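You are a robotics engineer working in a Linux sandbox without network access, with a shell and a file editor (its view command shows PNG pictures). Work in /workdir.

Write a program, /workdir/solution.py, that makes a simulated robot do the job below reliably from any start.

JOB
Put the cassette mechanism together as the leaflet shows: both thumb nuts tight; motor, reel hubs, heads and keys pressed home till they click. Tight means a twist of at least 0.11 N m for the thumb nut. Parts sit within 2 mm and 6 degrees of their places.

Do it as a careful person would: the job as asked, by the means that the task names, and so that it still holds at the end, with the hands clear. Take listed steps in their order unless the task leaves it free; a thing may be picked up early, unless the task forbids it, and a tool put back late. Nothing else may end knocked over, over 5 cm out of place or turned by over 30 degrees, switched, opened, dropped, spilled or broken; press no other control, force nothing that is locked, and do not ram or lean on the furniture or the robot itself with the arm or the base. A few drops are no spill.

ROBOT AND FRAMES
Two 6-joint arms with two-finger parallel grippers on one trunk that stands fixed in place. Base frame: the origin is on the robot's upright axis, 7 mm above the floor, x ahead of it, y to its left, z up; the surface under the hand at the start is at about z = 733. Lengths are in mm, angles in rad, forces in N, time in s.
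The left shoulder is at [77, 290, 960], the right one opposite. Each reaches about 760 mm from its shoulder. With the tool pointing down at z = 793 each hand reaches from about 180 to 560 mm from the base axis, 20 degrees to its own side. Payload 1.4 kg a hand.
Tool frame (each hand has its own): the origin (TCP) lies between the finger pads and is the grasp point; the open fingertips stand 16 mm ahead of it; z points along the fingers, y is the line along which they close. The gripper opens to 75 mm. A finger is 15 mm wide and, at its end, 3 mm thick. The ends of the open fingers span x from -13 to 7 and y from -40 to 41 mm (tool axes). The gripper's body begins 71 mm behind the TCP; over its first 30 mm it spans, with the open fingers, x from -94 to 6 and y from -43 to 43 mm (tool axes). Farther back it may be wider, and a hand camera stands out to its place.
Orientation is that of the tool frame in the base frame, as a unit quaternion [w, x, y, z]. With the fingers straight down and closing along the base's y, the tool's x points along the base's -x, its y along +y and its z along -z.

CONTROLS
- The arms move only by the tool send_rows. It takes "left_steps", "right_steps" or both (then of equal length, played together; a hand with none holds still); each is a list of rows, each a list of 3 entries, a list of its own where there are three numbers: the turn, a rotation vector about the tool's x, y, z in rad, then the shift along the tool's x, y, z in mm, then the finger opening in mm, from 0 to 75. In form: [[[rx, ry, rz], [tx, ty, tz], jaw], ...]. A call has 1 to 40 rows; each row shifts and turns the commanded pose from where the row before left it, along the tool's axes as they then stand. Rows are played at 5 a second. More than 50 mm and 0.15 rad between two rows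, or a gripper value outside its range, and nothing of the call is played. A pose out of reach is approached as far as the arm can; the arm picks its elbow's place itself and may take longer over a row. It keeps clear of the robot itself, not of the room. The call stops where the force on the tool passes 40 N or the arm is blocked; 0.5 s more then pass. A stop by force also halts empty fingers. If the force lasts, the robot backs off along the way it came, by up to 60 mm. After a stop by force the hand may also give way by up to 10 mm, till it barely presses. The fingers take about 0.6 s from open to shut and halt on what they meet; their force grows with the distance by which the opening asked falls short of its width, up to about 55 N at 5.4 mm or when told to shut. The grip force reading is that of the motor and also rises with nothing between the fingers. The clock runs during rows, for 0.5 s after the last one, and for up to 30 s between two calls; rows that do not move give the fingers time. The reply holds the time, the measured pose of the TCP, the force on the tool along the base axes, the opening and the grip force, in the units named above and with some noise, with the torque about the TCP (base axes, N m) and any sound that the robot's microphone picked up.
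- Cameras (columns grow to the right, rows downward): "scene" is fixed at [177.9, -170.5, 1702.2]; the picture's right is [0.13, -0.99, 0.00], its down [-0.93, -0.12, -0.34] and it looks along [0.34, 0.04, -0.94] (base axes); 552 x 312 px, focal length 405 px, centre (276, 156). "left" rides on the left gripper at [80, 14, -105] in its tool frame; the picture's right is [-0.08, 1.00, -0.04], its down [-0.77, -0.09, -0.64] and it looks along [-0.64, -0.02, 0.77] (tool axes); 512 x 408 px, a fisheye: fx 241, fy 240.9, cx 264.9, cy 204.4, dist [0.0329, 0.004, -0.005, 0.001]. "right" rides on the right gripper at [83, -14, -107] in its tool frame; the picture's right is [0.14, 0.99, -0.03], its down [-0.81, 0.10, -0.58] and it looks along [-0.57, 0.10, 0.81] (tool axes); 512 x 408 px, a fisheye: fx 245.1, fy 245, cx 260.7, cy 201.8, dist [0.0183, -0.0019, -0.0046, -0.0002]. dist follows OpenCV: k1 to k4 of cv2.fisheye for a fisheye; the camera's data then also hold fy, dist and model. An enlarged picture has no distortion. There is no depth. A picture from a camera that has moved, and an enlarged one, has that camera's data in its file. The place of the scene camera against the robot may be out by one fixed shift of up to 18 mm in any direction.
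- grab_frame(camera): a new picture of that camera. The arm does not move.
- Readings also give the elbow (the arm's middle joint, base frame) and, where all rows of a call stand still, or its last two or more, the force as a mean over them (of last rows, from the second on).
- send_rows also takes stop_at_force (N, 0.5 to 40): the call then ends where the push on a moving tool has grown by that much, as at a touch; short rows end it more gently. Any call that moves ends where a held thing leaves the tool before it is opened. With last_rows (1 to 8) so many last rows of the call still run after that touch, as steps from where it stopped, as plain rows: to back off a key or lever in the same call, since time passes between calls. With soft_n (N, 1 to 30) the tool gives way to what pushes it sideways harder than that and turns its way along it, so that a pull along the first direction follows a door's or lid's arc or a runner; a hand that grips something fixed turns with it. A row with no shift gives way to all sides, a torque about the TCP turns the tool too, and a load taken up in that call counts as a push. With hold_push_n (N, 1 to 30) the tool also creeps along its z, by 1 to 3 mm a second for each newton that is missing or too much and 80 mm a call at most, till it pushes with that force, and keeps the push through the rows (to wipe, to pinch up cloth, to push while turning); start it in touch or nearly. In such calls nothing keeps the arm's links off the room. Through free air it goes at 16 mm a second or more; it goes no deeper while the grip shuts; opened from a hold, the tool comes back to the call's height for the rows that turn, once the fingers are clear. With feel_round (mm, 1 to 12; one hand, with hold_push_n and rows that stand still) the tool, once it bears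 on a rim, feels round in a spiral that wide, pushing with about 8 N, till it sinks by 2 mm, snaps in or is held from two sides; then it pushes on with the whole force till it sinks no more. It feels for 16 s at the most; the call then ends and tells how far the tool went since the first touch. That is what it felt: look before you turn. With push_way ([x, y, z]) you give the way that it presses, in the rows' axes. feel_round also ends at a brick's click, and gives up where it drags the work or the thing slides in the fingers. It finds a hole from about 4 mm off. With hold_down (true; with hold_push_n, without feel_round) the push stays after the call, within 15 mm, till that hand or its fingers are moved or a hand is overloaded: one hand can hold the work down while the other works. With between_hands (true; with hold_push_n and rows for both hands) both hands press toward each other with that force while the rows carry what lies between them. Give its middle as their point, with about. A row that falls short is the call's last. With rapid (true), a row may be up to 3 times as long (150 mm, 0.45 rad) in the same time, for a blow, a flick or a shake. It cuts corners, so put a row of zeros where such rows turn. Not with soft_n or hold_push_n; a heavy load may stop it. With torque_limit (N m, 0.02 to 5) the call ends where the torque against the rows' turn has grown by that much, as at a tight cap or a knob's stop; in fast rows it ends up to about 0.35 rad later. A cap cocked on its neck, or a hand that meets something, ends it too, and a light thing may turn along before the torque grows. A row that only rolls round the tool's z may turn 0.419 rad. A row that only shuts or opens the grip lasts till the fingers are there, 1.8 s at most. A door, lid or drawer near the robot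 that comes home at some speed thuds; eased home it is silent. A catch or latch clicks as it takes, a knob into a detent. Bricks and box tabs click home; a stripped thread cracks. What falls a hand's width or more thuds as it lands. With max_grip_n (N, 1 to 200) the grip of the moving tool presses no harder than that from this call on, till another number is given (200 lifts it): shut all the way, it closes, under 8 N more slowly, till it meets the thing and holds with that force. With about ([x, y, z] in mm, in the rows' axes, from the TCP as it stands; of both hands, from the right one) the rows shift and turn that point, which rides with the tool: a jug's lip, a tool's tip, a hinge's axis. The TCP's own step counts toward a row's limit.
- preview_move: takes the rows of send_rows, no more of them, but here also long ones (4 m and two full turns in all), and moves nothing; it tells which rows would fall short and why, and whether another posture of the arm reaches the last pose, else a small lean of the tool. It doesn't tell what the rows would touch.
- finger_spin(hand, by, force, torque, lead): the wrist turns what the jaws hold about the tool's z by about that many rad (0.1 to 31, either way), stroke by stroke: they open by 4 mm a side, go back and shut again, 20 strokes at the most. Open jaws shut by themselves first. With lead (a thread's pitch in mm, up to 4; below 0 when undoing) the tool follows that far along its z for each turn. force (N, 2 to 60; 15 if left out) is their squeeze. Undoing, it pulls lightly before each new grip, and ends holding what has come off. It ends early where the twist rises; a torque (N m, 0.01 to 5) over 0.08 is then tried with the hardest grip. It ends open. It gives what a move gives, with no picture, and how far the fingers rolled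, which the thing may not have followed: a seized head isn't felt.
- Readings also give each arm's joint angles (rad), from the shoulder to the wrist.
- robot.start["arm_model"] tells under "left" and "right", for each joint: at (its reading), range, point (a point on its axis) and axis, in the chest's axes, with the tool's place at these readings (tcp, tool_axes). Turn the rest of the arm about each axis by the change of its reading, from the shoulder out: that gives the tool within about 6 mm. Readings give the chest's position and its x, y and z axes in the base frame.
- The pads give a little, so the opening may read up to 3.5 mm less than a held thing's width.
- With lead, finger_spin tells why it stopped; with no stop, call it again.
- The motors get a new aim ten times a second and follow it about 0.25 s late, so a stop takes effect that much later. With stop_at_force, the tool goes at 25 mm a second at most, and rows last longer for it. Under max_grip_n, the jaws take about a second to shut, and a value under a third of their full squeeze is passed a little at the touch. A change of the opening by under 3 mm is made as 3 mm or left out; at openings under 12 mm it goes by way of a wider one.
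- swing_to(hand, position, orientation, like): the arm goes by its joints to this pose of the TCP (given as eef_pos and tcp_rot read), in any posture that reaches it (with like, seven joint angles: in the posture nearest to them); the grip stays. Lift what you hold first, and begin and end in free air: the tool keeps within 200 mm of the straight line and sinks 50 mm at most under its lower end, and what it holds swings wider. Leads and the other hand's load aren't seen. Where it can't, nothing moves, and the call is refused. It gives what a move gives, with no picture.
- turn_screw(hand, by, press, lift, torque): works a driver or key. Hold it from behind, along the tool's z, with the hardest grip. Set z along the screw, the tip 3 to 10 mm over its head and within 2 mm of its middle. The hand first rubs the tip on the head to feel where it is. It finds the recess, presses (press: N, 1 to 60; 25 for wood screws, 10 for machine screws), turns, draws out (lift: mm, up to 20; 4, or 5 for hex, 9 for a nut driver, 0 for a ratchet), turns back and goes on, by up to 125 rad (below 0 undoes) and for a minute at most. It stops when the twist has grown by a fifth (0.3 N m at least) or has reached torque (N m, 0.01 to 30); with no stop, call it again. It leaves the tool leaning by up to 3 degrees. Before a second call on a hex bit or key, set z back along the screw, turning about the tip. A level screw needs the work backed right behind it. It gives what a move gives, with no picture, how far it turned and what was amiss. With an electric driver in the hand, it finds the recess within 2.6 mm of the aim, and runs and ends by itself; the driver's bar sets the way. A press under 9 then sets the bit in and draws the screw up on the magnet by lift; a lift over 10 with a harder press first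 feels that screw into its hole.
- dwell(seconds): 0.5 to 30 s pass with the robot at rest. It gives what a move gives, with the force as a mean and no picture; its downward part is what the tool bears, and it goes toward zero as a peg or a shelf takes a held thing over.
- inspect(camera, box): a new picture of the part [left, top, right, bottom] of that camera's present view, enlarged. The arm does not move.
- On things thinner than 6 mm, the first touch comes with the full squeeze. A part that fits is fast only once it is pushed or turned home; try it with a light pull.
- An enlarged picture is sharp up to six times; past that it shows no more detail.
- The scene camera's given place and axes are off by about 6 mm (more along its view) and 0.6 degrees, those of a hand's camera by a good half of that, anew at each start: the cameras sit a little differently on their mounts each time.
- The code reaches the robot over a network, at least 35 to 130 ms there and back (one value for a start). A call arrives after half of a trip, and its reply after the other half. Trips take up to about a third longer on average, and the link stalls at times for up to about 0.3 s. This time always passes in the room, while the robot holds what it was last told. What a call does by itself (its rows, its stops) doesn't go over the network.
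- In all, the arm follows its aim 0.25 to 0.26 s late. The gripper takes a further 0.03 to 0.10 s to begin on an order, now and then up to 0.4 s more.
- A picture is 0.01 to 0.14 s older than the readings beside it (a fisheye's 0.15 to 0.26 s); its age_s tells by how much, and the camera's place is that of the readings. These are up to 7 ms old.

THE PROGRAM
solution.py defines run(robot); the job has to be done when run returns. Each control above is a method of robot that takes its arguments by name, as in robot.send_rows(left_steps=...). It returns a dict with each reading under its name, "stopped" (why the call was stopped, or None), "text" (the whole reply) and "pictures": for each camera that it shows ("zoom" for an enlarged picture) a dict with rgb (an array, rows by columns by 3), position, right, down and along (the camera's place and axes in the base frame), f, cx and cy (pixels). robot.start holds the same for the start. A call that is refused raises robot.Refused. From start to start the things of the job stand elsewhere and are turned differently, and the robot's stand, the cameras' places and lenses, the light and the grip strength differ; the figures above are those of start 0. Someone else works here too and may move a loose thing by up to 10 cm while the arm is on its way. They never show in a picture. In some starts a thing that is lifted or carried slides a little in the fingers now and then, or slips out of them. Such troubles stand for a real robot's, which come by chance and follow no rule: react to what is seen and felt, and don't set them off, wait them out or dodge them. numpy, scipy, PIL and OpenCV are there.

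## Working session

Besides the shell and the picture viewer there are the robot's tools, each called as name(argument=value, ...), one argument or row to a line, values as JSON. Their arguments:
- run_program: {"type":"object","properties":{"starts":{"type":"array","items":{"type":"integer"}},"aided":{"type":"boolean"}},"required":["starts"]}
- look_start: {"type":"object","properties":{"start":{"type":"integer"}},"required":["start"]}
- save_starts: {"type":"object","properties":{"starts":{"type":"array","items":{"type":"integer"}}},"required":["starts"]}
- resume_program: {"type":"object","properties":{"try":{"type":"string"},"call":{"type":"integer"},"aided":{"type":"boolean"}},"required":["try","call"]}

Start 0 reads:
time: 0.0
left_eef_pos: [311.8, 117.8, 957.0]
left_tcp_rot: [0.0, 0.002, 1.0, -0.004]
left_contact_force: [-0.6, -0.3, -0.2]
left_wrist_torque: [-0.02, 0.02, 0.0]
left_gripper_width: 75.0
left_finger_force: 0.0
left_joint angles: [0.55, 0.286, 0.0, 1.588, 1.262, 1.564, 0.546]
left_elbow: [141.0, 250.9, 1212.9]
right_eef_pos: [308.9, -125.0, 956.7]
right_tcp_rot: [0.0, -0.002, 1.0, 0.004]
right_contact_force: [-0.5, 0.0, 0.5]
right_wrist_torque: [0.02, 0.01, 0.0]
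right_gripper_width: 75.0
right_finger_force: 0.1
right_joint angles: [0.536, 0.264, 0.0, 1.618, 1.255, 1.564, 0.532]
right_elbow: [136.0, -254.9, 1215.1]
chest position: [0.1, 0.2, 960.0]
chest axes: [[1.0, -0.0005, 0.0], [0.0005, 1.0, 0.0], [0.0, 0.0, 1.0]]
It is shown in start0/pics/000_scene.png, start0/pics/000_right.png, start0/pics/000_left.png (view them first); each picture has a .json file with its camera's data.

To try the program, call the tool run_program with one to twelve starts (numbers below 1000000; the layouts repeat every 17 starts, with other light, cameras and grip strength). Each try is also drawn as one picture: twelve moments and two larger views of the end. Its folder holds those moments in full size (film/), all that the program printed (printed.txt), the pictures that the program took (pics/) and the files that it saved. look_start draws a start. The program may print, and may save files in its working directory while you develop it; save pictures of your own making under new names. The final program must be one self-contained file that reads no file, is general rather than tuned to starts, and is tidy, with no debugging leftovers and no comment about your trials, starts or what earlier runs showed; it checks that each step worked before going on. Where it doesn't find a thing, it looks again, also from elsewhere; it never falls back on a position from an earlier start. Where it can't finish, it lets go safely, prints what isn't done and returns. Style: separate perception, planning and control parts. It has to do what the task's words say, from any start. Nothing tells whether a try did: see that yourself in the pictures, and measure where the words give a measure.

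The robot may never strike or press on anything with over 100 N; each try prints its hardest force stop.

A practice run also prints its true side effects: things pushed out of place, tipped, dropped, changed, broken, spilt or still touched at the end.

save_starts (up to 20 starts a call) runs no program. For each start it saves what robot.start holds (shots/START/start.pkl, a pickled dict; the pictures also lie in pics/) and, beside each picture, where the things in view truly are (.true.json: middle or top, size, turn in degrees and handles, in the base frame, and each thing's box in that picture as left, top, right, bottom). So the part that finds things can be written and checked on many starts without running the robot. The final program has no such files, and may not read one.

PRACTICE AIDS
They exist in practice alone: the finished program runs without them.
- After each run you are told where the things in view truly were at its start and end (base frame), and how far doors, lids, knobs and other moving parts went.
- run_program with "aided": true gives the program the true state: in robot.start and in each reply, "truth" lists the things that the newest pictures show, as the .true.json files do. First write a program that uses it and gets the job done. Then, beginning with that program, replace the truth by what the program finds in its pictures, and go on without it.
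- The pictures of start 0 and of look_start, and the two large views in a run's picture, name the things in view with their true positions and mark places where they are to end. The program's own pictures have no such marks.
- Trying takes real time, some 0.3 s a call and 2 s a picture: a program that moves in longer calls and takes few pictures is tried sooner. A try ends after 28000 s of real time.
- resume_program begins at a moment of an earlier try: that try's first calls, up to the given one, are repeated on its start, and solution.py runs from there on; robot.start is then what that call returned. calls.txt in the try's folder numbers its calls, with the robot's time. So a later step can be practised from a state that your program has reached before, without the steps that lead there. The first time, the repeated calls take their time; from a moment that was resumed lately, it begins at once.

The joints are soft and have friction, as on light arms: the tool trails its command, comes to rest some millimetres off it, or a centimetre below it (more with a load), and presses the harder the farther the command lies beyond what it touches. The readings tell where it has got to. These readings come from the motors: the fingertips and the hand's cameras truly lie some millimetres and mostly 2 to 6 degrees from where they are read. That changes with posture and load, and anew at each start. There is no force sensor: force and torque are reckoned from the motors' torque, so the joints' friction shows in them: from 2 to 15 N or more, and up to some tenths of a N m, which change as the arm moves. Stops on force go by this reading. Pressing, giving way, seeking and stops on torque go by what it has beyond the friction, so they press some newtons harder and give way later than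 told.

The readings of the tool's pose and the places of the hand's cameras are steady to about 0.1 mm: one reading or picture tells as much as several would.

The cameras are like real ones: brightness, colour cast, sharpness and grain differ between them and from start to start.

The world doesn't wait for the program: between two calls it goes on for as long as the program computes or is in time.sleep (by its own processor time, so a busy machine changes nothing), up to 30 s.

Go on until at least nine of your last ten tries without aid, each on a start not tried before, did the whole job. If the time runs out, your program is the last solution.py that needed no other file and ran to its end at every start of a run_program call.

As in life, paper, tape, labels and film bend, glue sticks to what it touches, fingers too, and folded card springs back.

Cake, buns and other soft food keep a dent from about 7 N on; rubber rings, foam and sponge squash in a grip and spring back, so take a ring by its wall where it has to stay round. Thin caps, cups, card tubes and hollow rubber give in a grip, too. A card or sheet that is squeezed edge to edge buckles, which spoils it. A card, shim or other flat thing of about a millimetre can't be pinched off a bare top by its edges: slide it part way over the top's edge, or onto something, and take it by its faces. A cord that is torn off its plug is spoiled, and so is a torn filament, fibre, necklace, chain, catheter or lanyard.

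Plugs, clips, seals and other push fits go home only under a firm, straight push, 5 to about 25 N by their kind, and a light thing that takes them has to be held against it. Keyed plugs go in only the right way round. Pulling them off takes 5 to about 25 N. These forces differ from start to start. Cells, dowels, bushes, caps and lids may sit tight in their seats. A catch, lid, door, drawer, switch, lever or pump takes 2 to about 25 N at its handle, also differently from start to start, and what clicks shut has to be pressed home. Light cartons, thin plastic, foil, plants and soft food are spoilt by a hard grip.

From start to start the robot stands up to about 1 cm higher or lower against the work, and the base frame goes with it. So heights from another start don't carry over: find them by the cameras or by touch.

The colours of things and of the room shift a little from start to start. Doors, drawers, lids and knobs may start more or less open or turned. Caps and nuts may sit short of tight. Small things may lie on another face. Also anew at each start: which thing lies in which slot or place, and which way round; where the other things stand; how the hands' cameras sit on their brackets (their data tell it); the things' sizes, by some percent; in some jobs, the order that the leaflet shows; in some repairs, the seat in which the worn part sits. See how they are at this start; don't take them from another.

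```bash
cd /workdir && ls -laR . | head -50 && cat start0/pics/*.json; nproc; python3 -c "import cv2, scipy, numpy; print(cv2.__version__, scipy.__version__, numpy.__version__)"; pip list 2>/dev/null
```

```text
.:
total 16
drwxr-xr-x  4 agent agent 4096 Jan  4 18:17 .
drwxr-xr-x 22 root  root  4096 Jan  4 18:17 ..
drwxr-xr-x  2 agent agent 4096 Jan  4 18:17 pics
drwxr-xr-x  3 agent agent 4096 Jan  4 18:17 start0

./pics:
total 8
drwxr-xr-x 2 agent agent 4096 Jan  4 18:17 .
drwxr-xr-x 4 agent agent 4096 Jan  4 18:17 ..

./start0:
total 12
drwxr-xr-x 3 agent agent 4096 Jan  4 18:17 .
drwxr-xr-x 4 agent agent 4096 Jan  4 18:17 ..
drwxr-xr-x 2 agent agent 4096 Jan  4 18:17 pics

./start0/pics:
total 920
drwxr-xr-x 2 agent agent   4096 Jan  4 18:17 .
drwxr-xr-x 3 agent agent   4096 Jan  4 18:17 ..
-rw-r--r-- 1 agent agent    270 Jan  1  1970 000_left.json
-rw-r--r-- 1 agent agent 312158 Jan  1  1970 000_left.png
-rw-r--r-- 1 agent agent    273 Jan  1  1970 000_right.json
-rw-r--r-- 1 agent agent 320229 Jan  1  1970 000_right.png
-rw-r--r-- 1 agent agent    196 Jan  1  1970 000_scene.json
-rw-r--r-- 1 agent agent 279216 Jan  1  1970 000_scene.png
{"position": [229.7, 132.0, 1062.3], "right": [0.0824, 0.9959, 0.0369], "down": [0.7654, -0.0869, 0.6377], "along": [0.6383, -0.0243, -0.7694], "f": 241.0, "cx": 264.9, "cy": 204.4, "fy": 240.9, "dist": [0.0329, 0.004, -0.005, 0.001], "model": "fisheye", "age_s": 0.194}{"position": [225.1, -140.2, 1064.5], "right": [-0.1405, 0.9894, 0.0355], "down": [0.806, 0.0934, 0.5845], "along": [0.575, 0.1106, -0.8106], "f": 245.1, "cx": 260.7, "cy": 201.8, "fy": 245.0, "dist": [0.0183, -0.0019, -0.0046, -0.0002], "model": "fisheye", "age_s": 0.185}{"position": [177.9, -170.5, 1702.2], "right": [0.1296, -0.9916, 0.0], "down": [-0.9333, -0.1219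, -0.3378], "along": [0.335, 0.0438, -0.9412], "f": 404.6, "cx": 276.0, "cy": 156.0, "age_s": 0.098}2
4.12.0 1.16.1 2.3.5
```

View /workdir/start0/pics/000_scene.png

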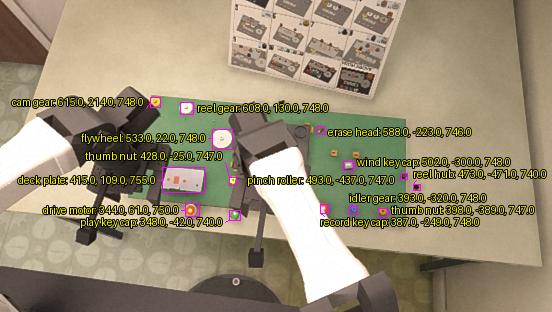

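View /workdir/start0/pics/000_right.png

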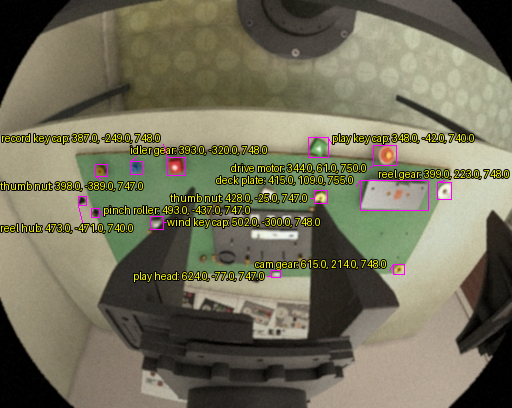

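View /workdir/start0/pics/000_left.png

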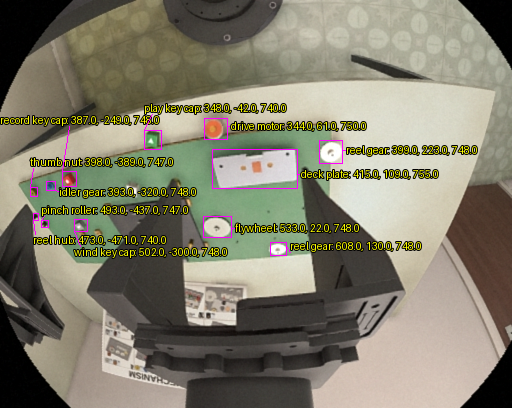

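save_starts(
  starts=[0,1,2,3,4,5,6,7,8,9,10,11,12,13,14,15,16],
)

```text
shots/0: start.pkl, pics/000_scene.true.json, pics/000_right.true.json, pics/000_left.true.json
shots/1: start.pkl, pics/000_scene.true.json, pics/000_right.true.json, pics/000_left.true.json
shots/2: start.pkl, pics/000_scene.true.json, pics/000_right.true.json, pics/000_left.true.json
shots/3: start.pkl, pics/000_scene.true.json, pics/000_right.true.json, pics/000_left.true.json
shots/4: start.pkl, pics/000_scene.true.json, pics/000_right.true.json, pics/000_left.true.json
shots/5: start.pkl, pics/000_scene.true.json, pics/000_right.true.json, pics/000_left.true.json
shots/6: start.pkl, pics/000_scene.true.json, pics/000_right.true.json, pics/000_left.true.json
shots/7: start.pkl, pics/000_scene.true.json, pics/000_right.true.json, pics/000_left.true.json
shots/8: start.pkl, pics/000_scene.true.json, pics/000_right.true.json, pics/000_left.true.json
shots/9: start.pkl, pics/000_scene.true.json, pics/000_right.true.json, pics/000_left.true.json
shots/10: start.pkl, pics/000_scene.true.json, pics/000_right.true.json, pics/000_left.true.json
shots/11: start.pkl, pics/000_scene.true.json, pics/000_right.true.json, pics/000_left.true.json
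shots/12: start.pkl, pics/000_scene.true.json, pics/000_right.true.json, pics/000_left.true.json
shots/13: start.pkl, pics/000_scene.true.json, pics/000_right.true.json, pics/000_left.true.json
shots/14: start.pkl, pics/000_scene.true.json, pics/000_right.true.json, pics/000_left.true.json
shots/15: start.pkl, pics/000_scene.true.json, pics/000_right.true.json, pics/000_left.true.json
shots/16: start.pkl, pics/000_scene.true.json, pics/000_right.true.json, pics/000_left.true.json
```

```bash
cd /workdir && ls -R shots | head -30; cat shots/0/pics/*scene.true.json; which gcc g++ cc clang; python3 --version; python3 -c "import torch"; python3 -c "import sklearn"; python3 -c "import numba";  python3 -c "import matplotlib"; python3 -c "import mujoco"; free -g
```

```text
shots:
0
1
10
11
12
13
14
15
16
2
3
4
5
6
7
8
9

shots/0:
pics
start.pkl

shots/0/pics:
000_left.json
000_left.png
000_left.true.json
000_right.json
000_right.png
000_right.true.json
{"time_s": 0.0, "things": [{"name": "flywheel", "centre": [533.0, 22.0, 748.0], "size": [50.0, 50.0, 12.0], "yaw": -99.0, "tilt": 0, "foot_top_z": [741.0, 754.0], "box": [212, 129, 232, 149]}, {"name": "idler gear", "centre": [393.0, -320.0, 748.0], "size": [18.0, 18.0, 12.0], "yaw": -163.0, "tilt": 0, "foot_top_z": [741.0, 754.0], "box": [349, 206, 357, 214]}, {"name": "cam gear", "centre": [615.0, 214.0, 748.0], "size": [27.0, 27.0, 12.0], "yaw": -29.0, "tilt": 0, "foot_top_z": [741.0, 754.0], "box": [150, 97, 160, 107]}, {"name": "reel gear", "centre": [399.0, 223.0, 748.0], "size": [33.0, 33.0, 12.0], "yaw": -168.0, "tilt": 0, "foot_top_z": [741.0, 754.0]}, {"name": "reel gear", "centre": [608.0, 130.0, 748.0], "size": [33.0, 33.0, 12.0], "yaw": -8.0, "tilt": 0, "foot_top_z": [741.0, 754.0], "box": [180, 102, 193, 114]}, {"name":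 "deck plate", "centre": [415.0, 109.0, 755.0], "size": [121.0, 54.0, 9.0], "yaw": 91.0, "tilt": 0, "foot_top_z": [751.0, 760.0], "box": [162, 167, 204, 192]}, {"name": "pinch roller", "centre": [493.0, -437.0, 747.0], "size": [13.0, 12.0, 10.0], "yaw": -122.0, "tilt": 0, "foot_top_z": [741.0, 752.0], "box": [401, 173, 407, 179]}, {"name": "drive motor", "centre": [344.0, 61.0, 750.0], "size": [28.0, 28.0, 27.0], "yaw": -54.0, "tilt": 21, "foot_top_z": [731.0, 770.0], "box": [185, 203, 199, 216]}, {"name": "thumb nut", "centre": [428.0, -25.0, 747.0], "size": [18.0, 18.0, 11.0], "yaw": 99.0, "tilt": 0, "foot_top_z": [741.0, 753.0], "box": [229, 177, 236, 185]}, {"name": "thumb nut", "centre": [398.0, -389.0, 747.0], "size": [18.0, 18.0, 11.0], "yaw": 2.0, "tilt": 0, "foot_top_z": [741.0, 753.0], "box": [378, 208, 387, 216]}, {"name": "reel hub", "centre": [473.0, -471.0, 740.0], "size": [16.0, 16.0, 14.0], "yaw": -107.0, "tilt": 0, "foot_top_z": [733.0, 747.0], "box": [413, 184, 420, 190]}, {"name": "play head", "centre": [624.0, -77.0, 747.0], "size": [14.0, 11.0, 17.0], "yaw": -178.0, "tilt": 90, "foot_top_z": [741.0, 753.0]}, {"name": "erase head", "centre": [588.0, -223.0, 746.0], "size": [9.0, 11.0, 17.0], "yaw": -142.0, "tilt": 90, "foot_top_z": [741.0, 751.0], "box": [317, 126, 324, 134]}, {"name": "record key cap", "centre": [387.0, -249.0, 748.0], "size": [21.0, 19.0, 13.0], "yaw": 7.0, "tilt": 0, "foot_top_z": [741.0, 754.0], "box": [320, 204, 328, 213]}, {"name": "wind key cap", "centre": [502.0, -300.0, 748.0], "size": [21.0, 19.0, 13.0], "yaw": -79.0, "tilt": 0, "foot_top_z": [741.0, 754.0], "box": [343, 161, 353, 170]}, {"name": "play key cap", "centre": [348.0, -42.0, 740.0], "size": [21.0, 19.0, 13.0], "yaw": 159.0, "tilt": 0, "foot_top_z": [733.0, 746.0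], "box": [229, 210, 240, 220]}]}Python 3.13.15
               total        used        free      shared  buff/cache   available
Mem:               3           0           3           0           0           3
Swap:              0           0           0which: no gcc in (/usr/local/sbin:/usr/local/bin:/usr/sbin:/usr/bin:/sbin:/bin)
which: no g++ in (/usr/local/sbin:/usr/local/bin:/usr/sbin:/usr/bin:/sbin:/bin)
which: no cc in (/usr/local/sbin:/usr/local/bin:/usr/sbin:/usr/bin:/sbin:/bin)
which: no clang in (/usr/local/sbin:/usr/local/bin:/usr/sbin:/usr/bin:/sbin:/bin)
Traceback (most recent call last):
  File "<string>", line 1, in <module>
    import torch
ModuleNotFoundError: No module named 'torch'
Traceback (most recent call last):
  File "<string>", line 1, in <module>
    import sklearn
ModuleNotFoundError: No module named 'sklearn'
Traceback (most recent call last):
  File "<string>", line 1, in <module>
    import numba
ModuleNotFoundError: No module named 'numba'
Traceback (most recent call last):
  File "<string>", line 1, in <module>
    import matplotlib
ModuleNotFoundError: No module named 'matplotlib'
```

```bash
cd /workdir && cat > /tmp/a.py <<'E'
import pickle, json, glob, numpy as np, cv2
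s=pickle.load(open('shots/0/start.pkl','rb'))
for k,v in s.items():
    if k=='pictures':
        for c,p in v.items(): print(c,{a:(b.shape if hasattr(b,'shape') else b) for a,b in p.items()})
    else: print(k,v)
for i in range(17):
    T={}
    for f in glob.glob(f'shots/{i}/pics/*.true.json'):
        for t in json.load(open(f))['things']:
            T[(t['name'],tuple(t['centre']))]=t
    print('---',i)
    if i<5:
      for k,t in sorted(T.items()): print({a:b for a,b in t.items() if a!='box'})
ims=[pickle.load(open(f'shots/{i}/start.pkl','rb'))['pictures']['scene']['rgb'] for i in range(17)]
ims.append(ims[0]*0)
cv2.imwrite('/tmp/m.png',np.vstack([np.hstack(ims[i*3:i*3+3]) for i in range(6)])[...,::-1])
E
python3 /tmp/a.py
```

```text
stopped None
text time: 0.0
left_eef_pos: [311.8, 117.8, 957.0]
left_tcp_rot: [0.0, 0.002, 1.0, -0.004]
left_contact_force: [-0.6, -0.3, -0.2]
left_wrist_torque: [-0.02, 0.02, 0.0]
left_gripper_width: 75.0
left_finger_force: 0.0
left_joint angles: [0.55, 0.286, 0.0, 1.588, 1.262, 1.564, 0.546]
left_elbow: [141.0, 250.9, 1212.9]
right_eef_pos: [308.9, -125.0, 956.7]
right_tcp_rot: [0.0, -0.002, 1.0, 0.004]
right_contact_force: [-0.5, 0.0, 0.5]
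right_wrist_torque: [0.02, 0.01, 0.0]
right_gripper_width: 75.0
right_finger_force: 0.1
right_joint angles: [0.536, 0.264, 0.0, 1.618, 1.255, 1.564, 0.532]
right_elbow: [136.0, -254.9, 1215.1]
chest position: [0.1, 0.2, 960.0]
chest axes: [[1.0, -0.0005, 0.0], [0.0005, 1.0, 0.0], [0.0, 0.0, 1.0]]
time 0.0
left_eef_pos [311.8, 117.8, 957.0]
left_tcp_rot [0.0, 0.002, 1.0, -0.004]
left_contact_force [-0.6, -0.3, -0.2]
left_wrist_torque [-0.02, 0.02, 0.0]
left_gripper_width 75.0
left_finger_force 0.0
left_joint angles [0.55, 0.286, 0.0, 1.588, 1.262, 1.564, 0.546]
left_elbow [141.0, 250.9, 1212.9]
right_eef_pos [308.9, -125.0, 956.7]
right_tcp_rot [0.0, -0.002, 1.0, 0.004]
right_contact_force [-0.5, 0.0, 0.5]
right_wrist_torque [0.02, 0.01, 0.0]
right_gripper_width 75.0
right_finger_force 0.1
right_joint angles [0.536, 0.264, 0.0, 1.618, 1.255, 1.564, 0.532]
right_elbow [136.0, -254.9, 1215.1]
chest position [0.1, 0.2, 960.0]
chest axes [[1.0, -0.0005, 0.0], [0.0005, 1.0, 0.0], [0.0, 0.0, 1.0]]
scene {'position': (3,), 'right': (3,), 'down': (3,), 'along': (3,), 'f': 404.6, 'cx': 276.0, 'cy': 156.0, 'age_s': 0.098, 'rgb': (312, 552, 3)}
right {'position': (3,), 'right': (3,), 'down': (3,), 'along': (3,), 'f': 245.1, 'cx': 260.7, 'cy': 201.8, 'fy': 245.0, 'dist': (4,), 'model': 'fisheye', 'age_s': 0.185, 'rgb': (408, 512, 3)}
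left {'position': (3,), 'right': (3,), 'down': (3,), 'along': (3,), 'f': 241.0, 'cx': 264.9, 'cy': 204.4, 'fy': 240.9, 'dist': (4,), 'model': 'fisheye', 'age_s': 0.194, 'rgb': (408, 512, 3)}
arm_model {'left': {'at': [0.54891, 0.28554, 0.0, 1.58877, 1.26275, 1.56451, 0.54559], 'range': [[-2.58309, 3.01942], [-1.53589, 2.05949], [0.0, 0.0], [0.03491, 3.05433], [-1.53589, 1.53589], [0.03491, 3.10669], [-2.05949, 2.05949]], 'point': [[60.0, 300.0, -40.9], [77.0, 289.5, 0.0], [77.0, 289.5, 0.0], [140.5, 250.7, 253.3], [355.2, 119.4, 237.3], [389.2, 98.6, 163.5], [355.5, 118.9, 128.0]], 'axis': [[0.0, 0.0, -1.0], [0.5218, 0.8531, 0.0], [0.0, 0.0, 0.0], [0.5218, 0.8531, 0.0], [0.5218, 0.8531, 0.0], [0.853, -0.5218, 0.0044], [-0.0005, 0.0077, 1.0]], 'slides': [False, False, False, False, False, False, False], 'tcp': [311.6, 118.1, -3.0], 'tool_axes': [[-1.0, 0.0033, -0.0005], [0.0033, 1.0, -0.0077], [0.0005, -0.0077, -1.0]]}, 'right': {'at': [0.53599, 0.26372, 0.0, 1.61792, 1.25559, 1.56364, 0.53215], 'range': [[-2.58309, 3.01942], [-1.53589, 2.05949], [0.0, 0.0], [0.03491, 3.05433], [-1.53589, 1.53589], [0.03491, 3.10669], [-2.05949, 2.05949]], 'point': [[60.0, -300.0, -40.9], [77.2, -289.8, 0.0], [77.2, -289.8, 0.0], [136.4, -254.6, 254.9], [352.7, -126.1, 237.0], [386.9, -105.8, 163.2], [353.0, -125.7, 127.7]], 'axis': [[0.0, 0.0, 1.0], [-0.5107, 0.8597, 0.0], [0.0, 0.0, 0.0], [-0.5107, 0.8597, 0.0], [-0.5107, 0.8597, 0.0], [-0.8597, -0.5107, -0.0043], [0.0001, 0.0083, -1.0]], 'slides': [False, False, False, False, False, False, False], 'tcp': [309.0, -124.8, -3.3], 'tool_axes': [[-1.0, -0.004, -0.0001], [-0.004, 1.0, 0.0083], [0.0001, 0.0083, -1.0]]}}
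--- 0
{'name': 'cam gear', 'centre': [615.0, 214.0, 748.0], 'size': [27.0, 27.0, 12.0], 'yaw': -29.0, 'tilt': 0, 'foot_top_z': [741.0, 754.0]}
{'name': 'deck plate', 'centre': [415.0, 109.0, 755.0], 'size': [121.0, 54.0, 9.0], 'yaw': 91.0, 'tilt': 0, 'foot_top_z': [751.0, 760.0]}
{'name': 'drive motor', 'centre': [344.0, 61.0, 750.0], 'size': [28.0, 28.0, 27.0], 'yaw': -54.0, 'tilt': 21, 'foot_top_z': [731.0, 770.0]}
{'name': 'erase head', 'centre': [588.0, -223.0, 746.0], 'size': [9.0, 11.0, 17.0], 'yaw': -142.0, 'tilt': 90, 'foot_top_z': [741.0, 751.0]}
{'name': 'flywheel', 'centre': [533.0, 22.0, 748.0], 'size': [50.0, 50.0, 12.0], 'yaw': -99.0, 'tilt': 0, 'foot_top_z': [741.0, 754.0]}
{'name': 'idler gear', 'centre': [393.0, -320.0, 748.0], 'size': [18.0, 18.0, 12.0], 'yaw': -163.0, 'tilt': 0, 'foot_top_z': [741.0, 754.0]}
{'name': 'pinch roller', 'centre': [493.0, -437.0, 747.0], 'size': [13.0, 12.0, 10.0], 'yaw': -122.0, 'tilt': 0, 'foot_top_z': [741.0, 752.0]}
{'name': 'play head', 'centre': [624.0, -77.0, 747.0], 'size': [14.0, 11.0, 17.0], 'yaw': -178.0, 'tilt': 90, 'foot_top_z': [741.0, 753.0]}
{'name': 'play key cap', 'centre': [348.0, -42.0, 740.0], 'size': [21.0, 19.0, 13.0], 'yaw': 159.0, 'tilt': 0, 'foot_top_z': [733.0, 746.0]}
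{'name': 'record key cap', 'centre': [387.0, -249.0, 748.0], 'size': [21.0, 19.0, 13.0], 'yaw': 7.0, 'tilt': 0, 'foot_top_z': [741.0, 754.0]}
{'name': 'reel gear', 'centre': [399.0, 223.0, 748.0], 'size': [33.0, 33.0, 12.0], 'yaw': -168.0, 'tilt': 0, 'foot_top_z': [741.0, 754.0]}
{'name': 'reel gear', 'centre': [608.0, 130.0, 748.0], 'size': [33.0, 33.0, 12.0], 'yaw': -8.0, 'tilt': 0, 'foot_top_z': [741.0, 754.0]}
{'name': 'reel hub', 'centre': [473.0, -471.0, 740.0], 'size': [16.0, 16.0, 14.0], 'yaw': -107.0, 'tilt': 0, 'foot_top_z': [733.0, 747.0]}
{'name': 'thumb nut', 'centre': [398.0, -389.0, 747.0], 'size': [18.0, 18.0, 11.0], 'yaw': 2.0, 'tilt': 0, 'foot_top_z': [741.0, 753.0]}
{'name': 'thumb nut', 'centre': [428.0, -25.0, 747.0], 'size': [18.0, 18.0, 11.0], 'yaw': 99.0, 'tilt': 0, 'foot_top_z': [741.0, 753.0]}
{'name': 'wind key cap', 'centre': [502.0, -300.0, 748.0], 'size': [21.0, 19.0, 13.0], 'yaw': -79.0, 'tilt': 0, 'foot_top_z': [741.0, 754.0]}
--- 1
{'name': 'cam gear', 'centre': [432.0, 110.0, 760.0], 'size': [28.0, 28.0, 12.0], 'yaw': -47.0, 'tilt': 0, 'foot_top_z': [753.0, 766.0]}
{'name': 'deck plate', 'centre': [334.0, 138.0, 767.0], 'size': [122.0, 55.0, 9.0], 'yaw': 91.0, 'tilt': 0, 'foot_top_z': [763.0, 772.0]}
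{'name': 'drive motor', 'centre': [240.0, -17.0, 759.0], 'size': [28.0, 28.0, 27.0], 'yaw': 71.0, 'tilt': 0, 'foot_top_z': [745.0, 772.0]}
{'name': 'erase head', 'centre': [357.0, -269.0, 758.0], 'size': [9.0, 11.0, 17.0], 'yaw': -109.0, 'tilt': 90, 'foot_top_z': [753.0, 763.0]}
{'name': 'flywheel', 'centre': [563.0, 264.0, 751.0], 'size': [51.0, 51.0, 12.0], 'yaw': 54.0, 'tilt': 0, 'foot_top_z': [745.0, 757.0]}
{'name': 'idler gear', 'centre': [306.0, -59.0, 760.0], 'size': [18.0, 18.0, 12.0], 'yaw': 56.0, 'tilt': 0, 'foot_top_z': [753.0, 766.0]}
{'name': 'pinch roller', 'centre': [420.0, -382.0, 759.0], 'size': [13.0, 13.0, 10.0], 'yaw': 83.0, 'tilt': 0, 'foot_top_z': [753.0, 764.0]}
{'name': 'play head', 'centre': [321.0, 3.0, 759.0], 'size': [14.0, 11.0, 17.0], 'yaw': -162.0, 'tilt': 90, 'foot_top_z': [753.0, 765.0]}
{'name': 'play key cap', 'centre': [506.0, -467.0, 751.0], 'size': [21.0, 19.0, 13.0], 'yaw': 113.0, 'tilt': 0, 'foot_top_z': [745.0, 758.0]}
{'name': 'record key cap', 'centre': [256.0, -426.0, 758.0], 'size': [21.0, 19.0, 13.0], 'yaw': -63.0, 'tilt': 34, 'foot_top_z': [745.0, 771.0]}
{'name': 'reel gear', 'centre': [341.0, 250.0, 760.0], 'size': [33.0, 33.0, 12.0], 'yaw': -73.0, 'tilt': 0, 'foot_top_z': [753.0, 766.0]}
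{'name': 'reel gear', 'centre': [464.0, 198.0, 760.0], 'size': [33.0, 33.0, 12.0], 'yaw': -90.0, 'tilt': 0, 'foot_top_z': [753.0, 766.0]}
{'name': 'reel hub', 'centre': [364.0, 29.0, 760.0], 'size': [16.0, 16.0, 14.0], 'yaw': 28.0, 'tilt': 0, 'foot_top_z': [753.0, 767.0]}
{'name': 'reel hub', 'centre': [544.0, -173.0, 752.0], 'size': [16.0, 16.0, 14.0], 'yaw': -22.0, 'tilt': 0, 'foot_top_z': [745.0, 759.0]}
{'name': 'thumb nut', 'centre': [255.0, -310.0, 759.0], 'size': [18.0, 18.0, 11.0], 'yaw': 0.0, 'tilt': 0, 'foot_top_z': [753.0, 765.0]}
{'name': 'thumb nut', 'centre': [292.0, -288.0, 759.0], 'size': [18.0, 18.0, 11.0], 'yaw': 166.0, 'tilt': 0, 'foot_top_z': [753.0, 765.0]}
--- 2
{'name': 'cam gear', 'centre': [426.0, 377.0, 753.0], 'size': [27.0, 27.0, 12.0], 'yaw': -168.0, 'tilt': 0, 'foot_top_z': [747.0, 759.0]}
{'name': 'deck plate', 'centre': [319.0, 239.0, 761.0], 'size': [121.0, 54.0, 9.0], 'yaw': 100.0, 'tilt': 0, 'foot_top_z': [756.0, 765.0]}
{'name': 'drive motor', 'centre': [304.0, 75.0, 760.0], 'size': [28.0, 28.0, 27.0], 'yaw': 91.0, 'tilt': 0, 'foot_top_z': [747.0, 774.0]}
{'name': 'erase head', 'centre': [419.0, -149.0, 751.0], 'size': [9.0, 11.0, 17.0], 'yaw': 80.0, 'tilt': 90, 'foot_top_z': [747.0, 756.0]}
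{'name': 'flywheel', 'centre': [333.0, -33.0, 753.0], 'size': [50.0, 50.0, 12.0], 'yaw': 58.0, 'tilt': 0, 'foot_top_z': [747.0, 759.0]}
{'name': 'idler gear', 'centre': [478.0, 299.0, 753.0], 'size': [18.0, 18.0, 12.0], 'yaw': -18.0, 'tilt': 0, 'foot_top_z': [747.0, 759.0]}
{'name': 'pinch roller', 'centre': [273.0, 7.0, 743.0], 'size': [13.0, 12.0, 10.0], 'yaw': -54.0, 'tilt': 0, 'foot_top_z': [738.0, 748.0]}
{'name': 'play head', 'centre': [331.0, -337.0, 744.0], 'size': [14.0, 11.0, 17.0], 'yaw': -87.0, 'tilt': 90, 'foot_top_z': [738.0, 749.0]}
{'name': 'play key cap', 'centre': [298.0, 151.0, 753.0], 'size': [21.0, 19.0, 13.0], 'yaw': -35.0, 'tilt': 0, 'foot_top_z': [747.0, 760.0]}
{'name': 'record key cap', 'centre': [591.0, -58.0, 749.0], 'size': [21.0, 19.0, 13.0], 'yaw': -21.0, 'tilt': 30, 'foot_top_z': [738.0, 760.0]}
{'name': 'reel gear', 'centre': [308.0, 342.0, 753.0], 'size': [33.0, 33.0, 12.0], 'yaw': 23.0, 'tilt': 0, 'foot_top_z': [747.0, 759.0]}
{'name': 'reel gear', 'centre': [465.0, 176.0, 753.0], 'size': [33.0, 33.0, 12.0], 'yaw': -111.0, 'tilt': 0, 'foot_top_z': [747.0, 759.0]}
{'name': 'reel hub', 'centre': [350.0, -276.0, 754.0], 'size': [16.0, 16.0, 14.0], 'yaw': 4.0, 'tilt': 0, 'foot_top_z': [747.0, 761.0]}
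{'name': 'reel hub', 'centre': [601.0, -247.0, 754.0], 'size': [16.0, 16.0, 14.0], 'yaw': -19.0, 'tilt': 0, 'foot_top_z': [747.0, 761.0]}
{'name': 'thumb nut', 'centre': [295.0, -146.0, 744.0], 'size': [18.0, 18.0, 11.0], 'yaw': -103.0, 'tilt': 0, 'foot_top_z': [738.0, 749.0]}
{'name': 'wind key cap', 'centre': [307.0, -217.0, 748.0], 'size': [21.0, 19.0, 13.0], 'yaw': -76.0, 'tilt': 29, 'foot_top_z': [738.0, 759.0]}
--- 3
{'name': 'cam gear', 'centre': [438.0, 200.0, 737.0], 'size': [27.0, 27.0, 12.0], 'yaw': -157.0, 'tilt': 0, 'foot_top_z': [731.0, 743.0]}
{'name': 'deck plate', 'centre': [311.0, 86.0, 753.0], 'size': [121.0, 54.0, 9.0], 'yaw': 73.0, 'tilt': 0, 'foot_top_z': [748.0, 758.0]}
{'name': 'drive motor', 'centre': [267.0, -122.0, 753.0], 'size': [28.0, 28.0, 27.0], 'yaw': -158.0, 'tilt': 0, 'foot_top_z': [739.0, 766.0]}
{'name': 'erase head', 'centre': [197.0, -488.0, 735.0], 'size': [9.0, 11.0, 17.0], 'yaw': -35.0, 'tilt': 90, 'foot_top_z': [731.0, 740.0]}
{'name': 'flywheel', 'centre': [426.0, 77.0, 745.0], 'size': [50.0, 50.0, 12.0], 'yaw': -76.0, 'tilt': 0, 'foot_top_z': [739.0, 751.0]}
{'name': 'idler gear', 'centre': [326.0, 203.0, 741.0], 'size': [18.0, 18.0, 12.0], 'yaw': 140.0, 'tilt': 34, 'foot_top_z': [729.0, 753.0]}
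{'name': 'pinch roller', 'centre': [178.0, -142.0, 737.0], 'size': [13.0, 12.0, 10.0], 'yaw': -94.0, 'tilt': 90, 'foot_top_z': [728.0, 746.0]}
{'name': 'play head', 'centre': [214.0, -190.0, 745.0], 'size': [14.0, 11.0, 17.0], 'yaw': 167.0, 'tilt': 90, 'foot_top_z': [739.0, 750.0]}
{'name': 'play key cap', 'centre': [403.0, -374.0, 746.0], 'size': [20.0, 19.0, 13.0], 'yaw': -145.0, 'tilt': 0, 'foot_top_z': [739.0, 752.0]}
{'name': 'record key cap', 'centre': [207.0, -408.0, 746.0], 'size': [20.0, 19.0, 13.0], 'yaw': 115.0, 'tilt': 0, 'foot_top_z': [739.0, 752.0]}
{'name': 'reel gear', 'centre': [408.0, 22.0, 745.0], 'size': [33.0, 33.0, 12.0], 'yaw': -90.0, 'tilt': 0, 'foot_top_z': [739.0, 751.0]}
{'name': 'reel gear', 'centre': [528.0, 110.0, 745.0], 'size': [33.0, 33.0, 12.0], 'yaw': -93.0, 'tilt': 0, 'foot_top_z': [739.0, 751.0]}
{'name': 'reel hub', 'centre': [234.0, -499.0, 738.0], 'size': [16.0, 16.0, 14.0], 'yaw': 31.0, 'tilt': 0, 'foot_top_z': [731.0, 745.0]}
{'name': 'thumb nut', 'centre': [281.0, -513.0, 736.0], 'size': [18.0, 18.0, 11.0], 'yaw': 161.0, 'tilt': 0, 'foot_top_z': [731.0, 742.0]}
{'name': 'thumb nut', 'centre': [356.0, -36.0, 745.0], 'size': [18.0, 18.0, 11.0], 'yaw': -104.0, 'tilt': 0, 'foot_top_z': [739.0, 750.0]}
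{'name': 'wind key cap', 'centre': [401.0, -306.0, 746.0], 'size': [20.0, 19.0, 13.0], 'yaw': -49.0, 'tilt': 0, 'foot_top_z': [739.0, 752.0]}
--- 4
{'name': 'cam gear', 'centre': [496.0, 148.0, 746.0], 'size': [29.0, 29.0, 13.0], 'yaw': -112.0, 'tilt': 0, 'foot_top_z': [739.0, 752.0]}
{'name': 'deck plate', 'centre': [303.0, 221.0, 754.0], 'size': [129.0, 57.0, 10.0], 'yaw': 86.0, 'tilt': 0, 'foot_top_z': [749.0, 759.0]}
{'name': 'drive motor', 'centre': [237.0, 112.0, 749.0], 'size': [30.0, 30.0, 29.0], 'yaw': -72.0, 'tilt': 29, 'foot_top_z': [728.0, 771.0]}
{'name': 'erase head', 'centre': [322.0, 43.0, 744.0], 'size': [10.0, 12.0, 18.0], 'yaw': -167.0, 'tilt': 90, 'foot_top_z': [739.0, 749.0]}
{'name': 'flywheel', 'centre': [455.0, 347.0, 746.0], 'size': [53.0, 53.0, 13.0], 'yaw': -111.0, 'tilt': 0, 'foot_top_z': [739.0, 752.0]}
{'name': 'idler gear', 'centre': [528.0, 337.0, 737.0], 'size': [19.0, 19.0, 13.0], 'yaw': 86.0, 'tilt': 0, 'foot_top_z': [730.0, 743.0]}
{'name': 'pinch roller', 'centre': [340.0, -228.0, 745.0], 'size': [14.0, 13.0, 11.0], 'yaw': -15.0, 'tilt': 0, 'foot_top_z': [739.0, 750.0]}
{'name': 'play head', 'centre': [601.0, -189.0, 736.0], 'size': [15.0, 12.0, 18.0], 'yaw': -134.0, 'tilt': 90, 'foot_top_z': [730.0, 742.0]}
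{'name': 'record key cap', 'centre': [490.0, -177.0, 746.0], 'size': [22.0, 20.0, 14.0], 'yaw': 133.0, 'tilt': 0, 'foot_top_z': [739.0, 753.0]}
{'name': 'reel gear', 'centre': [344.0, 332.0, 746.0], 'size': [35.0, 35.0, 13.0], 'yaw': 49.0, 'tilt': 0, 'foot_top_z': [739.0, 752.0]}
{'name': 'reel gear', 'centre': [537.0, 28.0, 746.0], 'size': [35.0, 35.0, 13.0], 'yaw': 172.0, 'tilt': 0, 'foot_top_z': [739.0, 752.0]}
{'name': 'reel hub', 'centre': [467.0, -259.0, 747.0], 'size': [17.0, 17.0, 15.0], 'yaw': 68.0, 'tilt': 0, 'foot_top_z': [739.0, 754.0]}
{'name': 'reel hub', 'centre': [531.0, -220.0, 747.0], 'size': [17.0, 17.0, 15.0], 'yaw': 93.0, 'tilt': 0, 'foot_top_z': [739.0, 754.0]}
{'name': 'thumb nut', 'centre': [337.0, -98.0, 745.0], 'size': [19.0, 19.0, 12.0], 'yaw': -107.0, 'tilt': 0, 'foot_top_z': [739.0, 751.0]}
{'name': 'thumb nut', 'centre': [390.0, 126.0, 745.0], 'size': [19.0, 19.0, 12.0], 'yaw': 115.0, 'tilt': 0, 'foot_top_z': [739.0, 751.0]}
{'name': 'wind key cap', 'centre': [334.0, -160.0, 746.0], 'size': [22.0, 20.0, 14.0], 'yaw': 166.0, 'tilt': 0, 'foot_top_z': [739.0, 753.0]}
--- 5
--- 6
--- 7
--- 8
--- 9
--- 10
--- 11
--- 12
--- 13
--- 14
--- 15
--- 16
```

View /tmp/m.png

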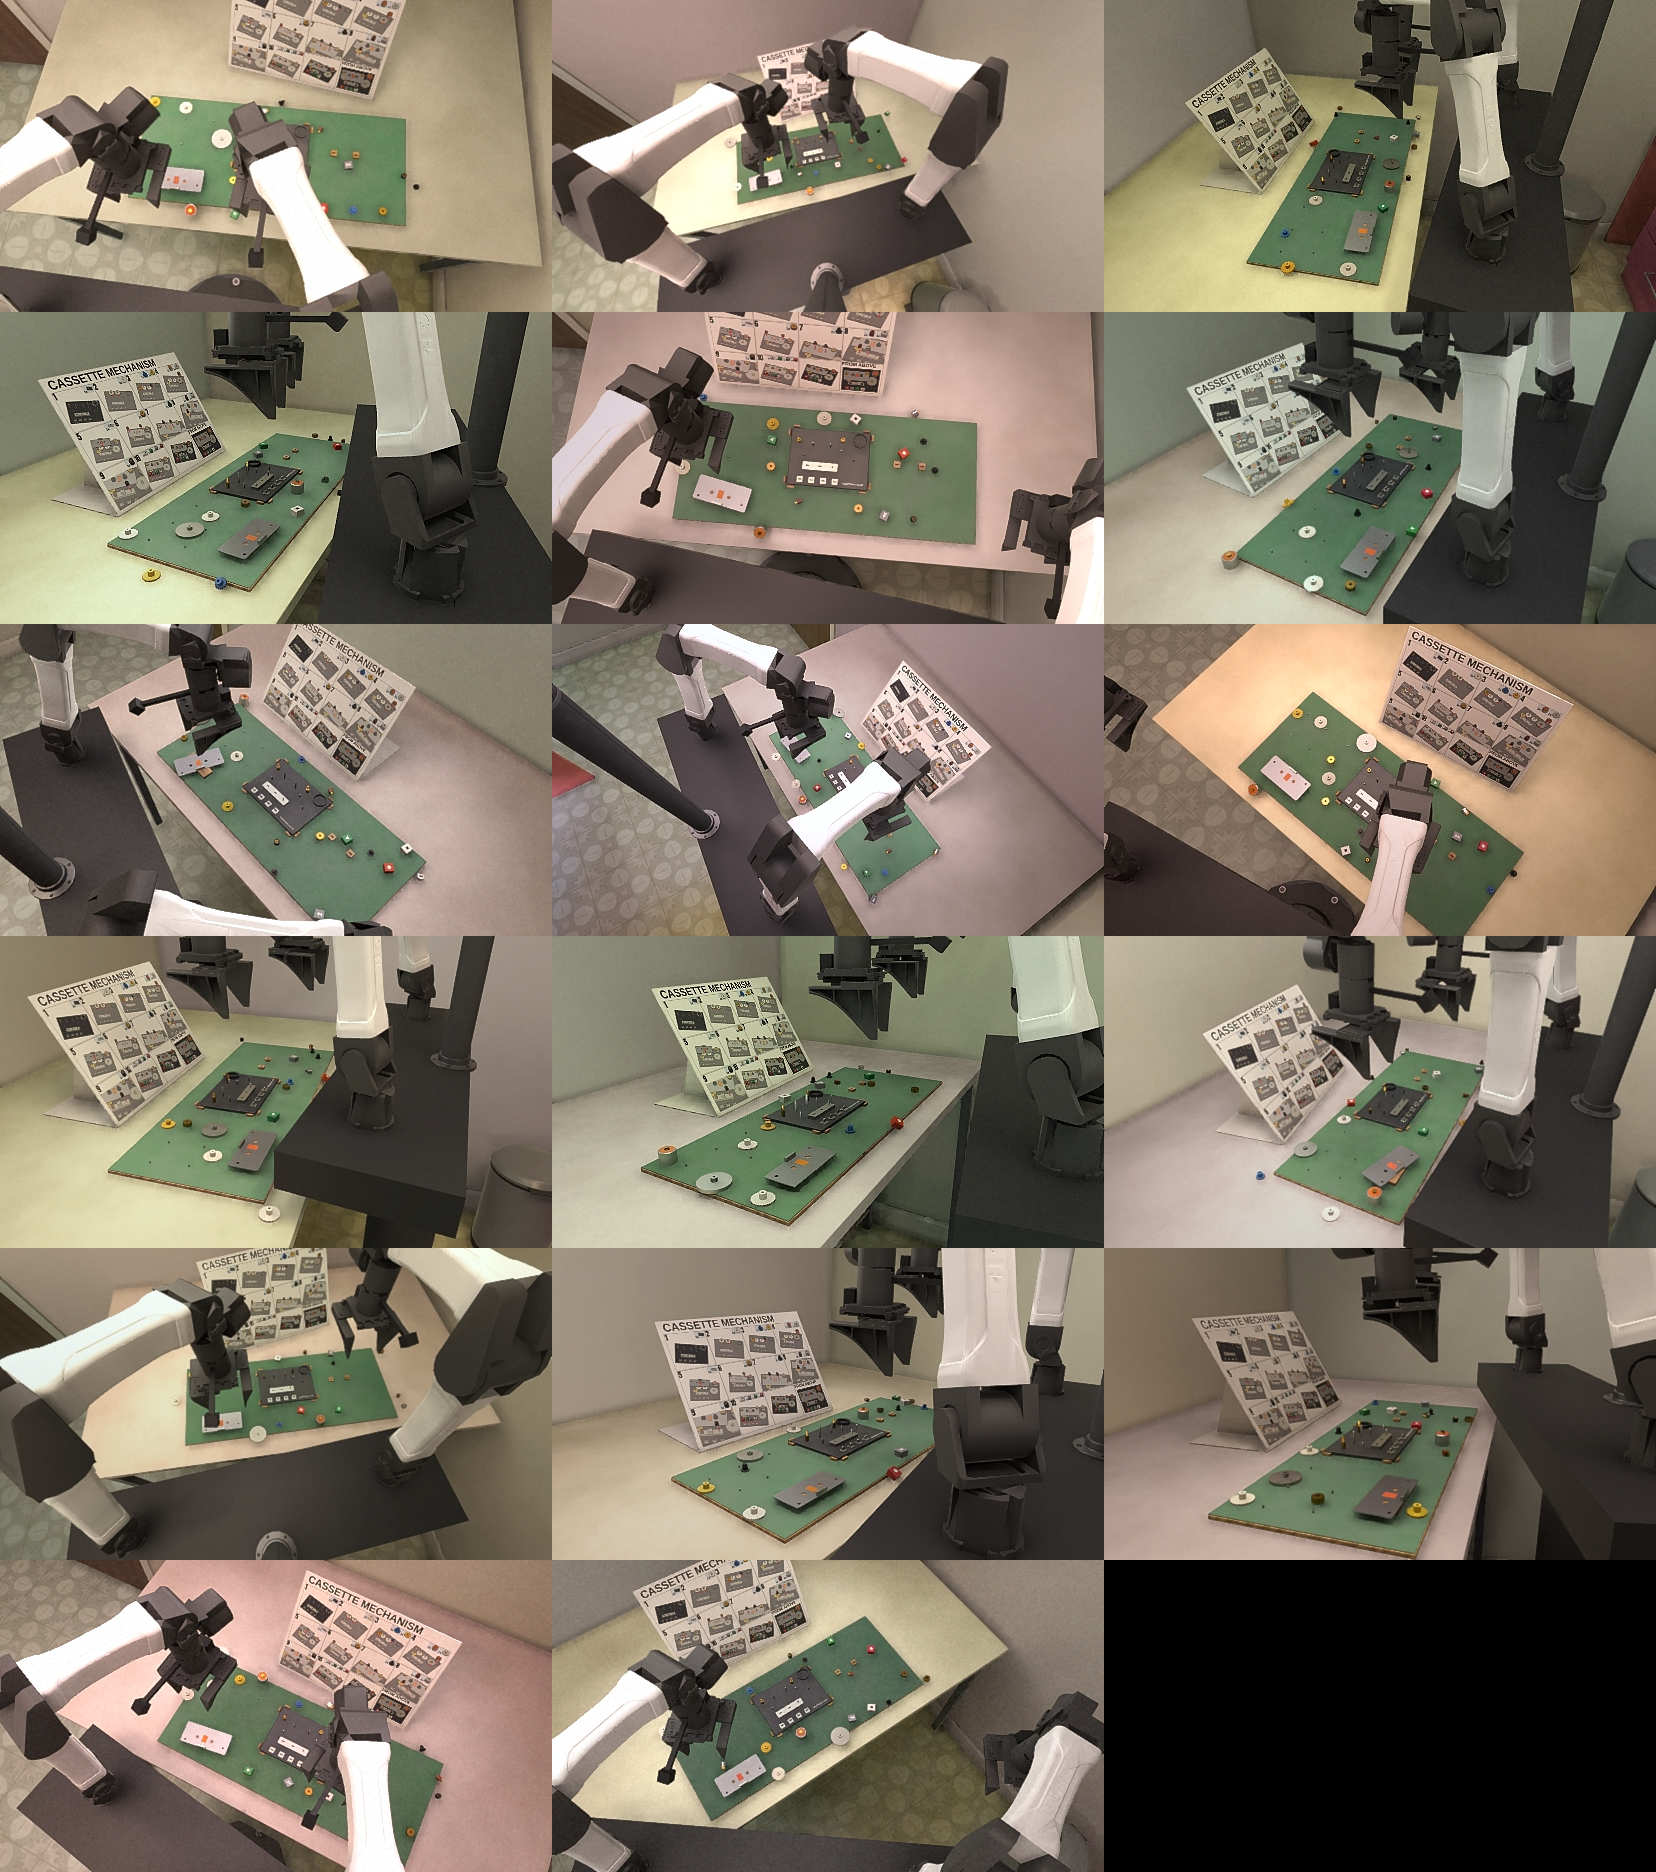

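```bash
cd /workdir && cat > solution.py <<'E'
def run(robot):
    r=robot.inspect(camera='scene', box=[95,55,275,205])
    print(r['text']); print({k:(v.shape if k=='rgb' else v) for k,v in r['pictures']['zoom'].items()})
    print(r.get('truth'))
    for b in ([100,75,180,135],[170,70,260,130],[110,110,190,170],[180,105,270,165],[120,145,200,205],[190,140,275,200],[235,165,345,215],[215,220,300,270]):
        r=robot.inspect(camera='scene', box=b)
E
```

```text
(no output)
```

run_program(
  starts=[13],
  aided=true,
)

```text
start 13: the program ran to its end; ended at 1 s after 9 calls; force stops 0; side effects: none; picture: runs/002_start13/film.png
truly, at the start (base frame, mm): flywheel middle [529.0, 85.0, 748.0], turned -7.0 degrees; idler gear middle [345.0, -406.0, 748.0], turned 94.0 degrees; cam gear middle [504.0, 223.0, 748.0], turned 68.0 degrees; reel gear middle [387.0, 239.0, 748.0], turned -17.0 degrees; reel gear middle [541.0, -79.0, 748.0], turned -174.0 degrees; deck plate middle [351.0, 140.0, 755.0], turned 81.0 degrees; pinch roller middle [201.0, -356.0, 738.0], turned -60.0 degrees; drive motor middle [448.0, -246.0, 755.0], turned 70.0 degrees; thumb nut middle [430.0, -310.0, 747.0], turned 14.0 degrees; reel hub middle [399.0, -356.0, 748.0], turned -19.0 degrees; thumb nut middle [401.0, -461.0, 739.0], turned -180.0 degrees; reel hub middle [498.0, 134.0, 748.0], turned 99.0 degrees; play head middle [296.0, -357.0, 747.0], turned -2.0 degrees; erase head middle [517.0, -406.0, 738.0], turned 40.0 degrees; record key cap middle [263.0, 1.0, 744.0], turned -10.0 degrees; play key cap middle [447.0, -461.0, 739.0], turned -5.0 degrees
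truly, at the end (base frame, mm): flywheel middle [529.0, 85.0, 748.0], turned -7.0 degrees; idler gear middle [345.0, -406.0, 748.0], turned 94.0 degrees; cam gear middle [504.0, 223.0, 748.0], turned 68.0 degrees; reel gear middle [387.0, 239.0, 748.0], turned -17.0 degrees; reel gear middle [541.0, -79.0, 748.0], turned -174.0 degrees; deck plate middle [351.0, 140.0, 755.0], turned 81.0 degrees; pinch roller middle [201.0, -356.0, 738.0], turned -60.0 degrees; drive motor middle [448.0, -246.0, 755.0], turned 70.0 degrees; thumb nut middle [430.0, -310.0, 747.0], turned 14.0 degrees; reel hub middle [399.0, -356.0, 748.0], turned -19.0 degrees; thumb nut middle [401.0, -461.0, 739.0], turned -180.0 degrees; reel hub middle [498.0, 134.0, 748.0], turned 99.0 degrees; play head middle [296.0, -357.0, 747.0], turned -2.0 degrees; erase head middle [517.0, -406.0, 738.0], turned 40.0 degrees; record key cap middle [263.0, 1.0, 744.0], turned -10.0 degrees; play key cap middle [447.0, -461.0, 739.0], turned -5.0 degrees
ts own
{'position': array([  21. ,  672.3, 1103.9]), 'right': array([-0.8611, -0.5084,  0.    ]), 'down': array([-0.1472,  0.2494, -0.9571]), 'along': array([ 0.4866, -0.8242, -0.2896]), 'f': 891.5, 'cx': 465.3, 'cy': 210.1, 'age_s': 0.019, 'rgb': (312, 552, 3)}
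[{'name': 'flywheel', 'centre': [529.0, 85.0, 748.0], 'size': [51.0, 51.0, 12.0], 'yaw': -7.0, 'tilt': 0, 'foot_top_z': [741.0, 754.0]}, {'name': 'idler gear', 'centre': [345.0, -406.0, 748.0], 'size': [18.0, 18.0, 12.0], 'yaw': 94.0, 'tilt': 0, 'foot_top_z': [741.0, 754.0]}, {'name': 'cam gear', 'centre': [504.0, 223.0, 748.0], 'size': [28.0, 28.0, 12.0], 'yaw': 68.0, 'tilt': 0, 'foot_top_z': [741.0, 754.0]}, {'name': 'reel gear', 'centre': [387.0, 239.0, 748.0], 'size': [33.0, 33.0, 12.0], 'yaw': -17.0, 'tilt': 0, 'foot_top_z': [741.0, 754.0]}, {'name': 'reel gear', 'centre': [541.0, -79.0, 748.0], 'size': [33.0, 33.0, 12.0], 'yaw': -174.0, 'tilt': 0, 'foot_top_z': [741.0, 754.0]}, {'name': 'deck plate', 'centre': [351.0, 140.0, 755.0], 'size': [122.0, 54.0, 9.0], 'yaw': 81.0, 'tilt': 0, 'foot_top_z': [751.0, 760.0]}, {'name': 'pinch roller', 'centre': [201.0, -356.0, 738.0], 'size': [13.0, 13.0, 10.0], 'yaw': -60.0, 'tilt': 0, 'foot_top_z': [733.0, 743.0]}, {'name': 'drive motor', 'centre': [448.0, -246.0, 755.0], 'size': [28.0, 28.0, 27.0], 'yaw': 70.0, 'tilt': 0, 'foot_top_z': [741.0, 769.0]}, {'name': 'thumb nut', 'centre': [430.0, -310.0, 747.0], 'size': [18.0, 18.0, 11.0], 'yaw': 14.0, 'tilt': 0, 'foot_top_z': [741.0, 753.0]}, {'name': 'reel hub', 'centre': [399.0, -356.0, 748.0], 'size': [16.0, 16.0, 14.0], 'yaw': -19.0, 'tilt': 0, 'foot_top_z': [741.0, 755.0]}, {'name': 'thumb nut', 'centre': [401.0, -461.0, 739.0], 'size': [18.0, 18.0, 11.0], 'yaw': -180.0, 'tilt': 0, 'foot_top_z': [733.0, 744.0]}, {'name': 'reel hub', 'centre': [498.0, 134.0, 748.0], 'size': [16.0, 16.0, 14.0], 'yaw': 99.0, 'tilt': 0, 'foot_top_z': [741.0, 755.0]}, {'name': 'play head', 'centre': [296.0, -357.0, 747.0], 'size': [14.0, 11.0, 17.0], 'yaw': -2.0, 'tilt': 90, 'foot_top_z': [741.0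, 753.0]}, {'name': 'erase head', 'centre': [517.0, -406.0, 738.0], 'size': [9.0, 11.0, 17.0], 'yaw': 40.0, 'tilt': 90, 'foot_top_z': [733.0, 742.0]}, {'name': 'record key cap', 'centre': [263.0, 1.0, 744.0], 'size': [21.0, 19.0, 13.0], 'yaw': -10.0, 'tilt': 28, 'foot_top_z': [733.0, 754.0]}, {'name': 'play key cap', 'centre': [447.0, -461.0, 739.0], 'size': [21.0, 19.0, 13.0], 'yaw': -5.0, 'tilt': 0, 'foot_top_z': [733.0, 746.0]}]
```

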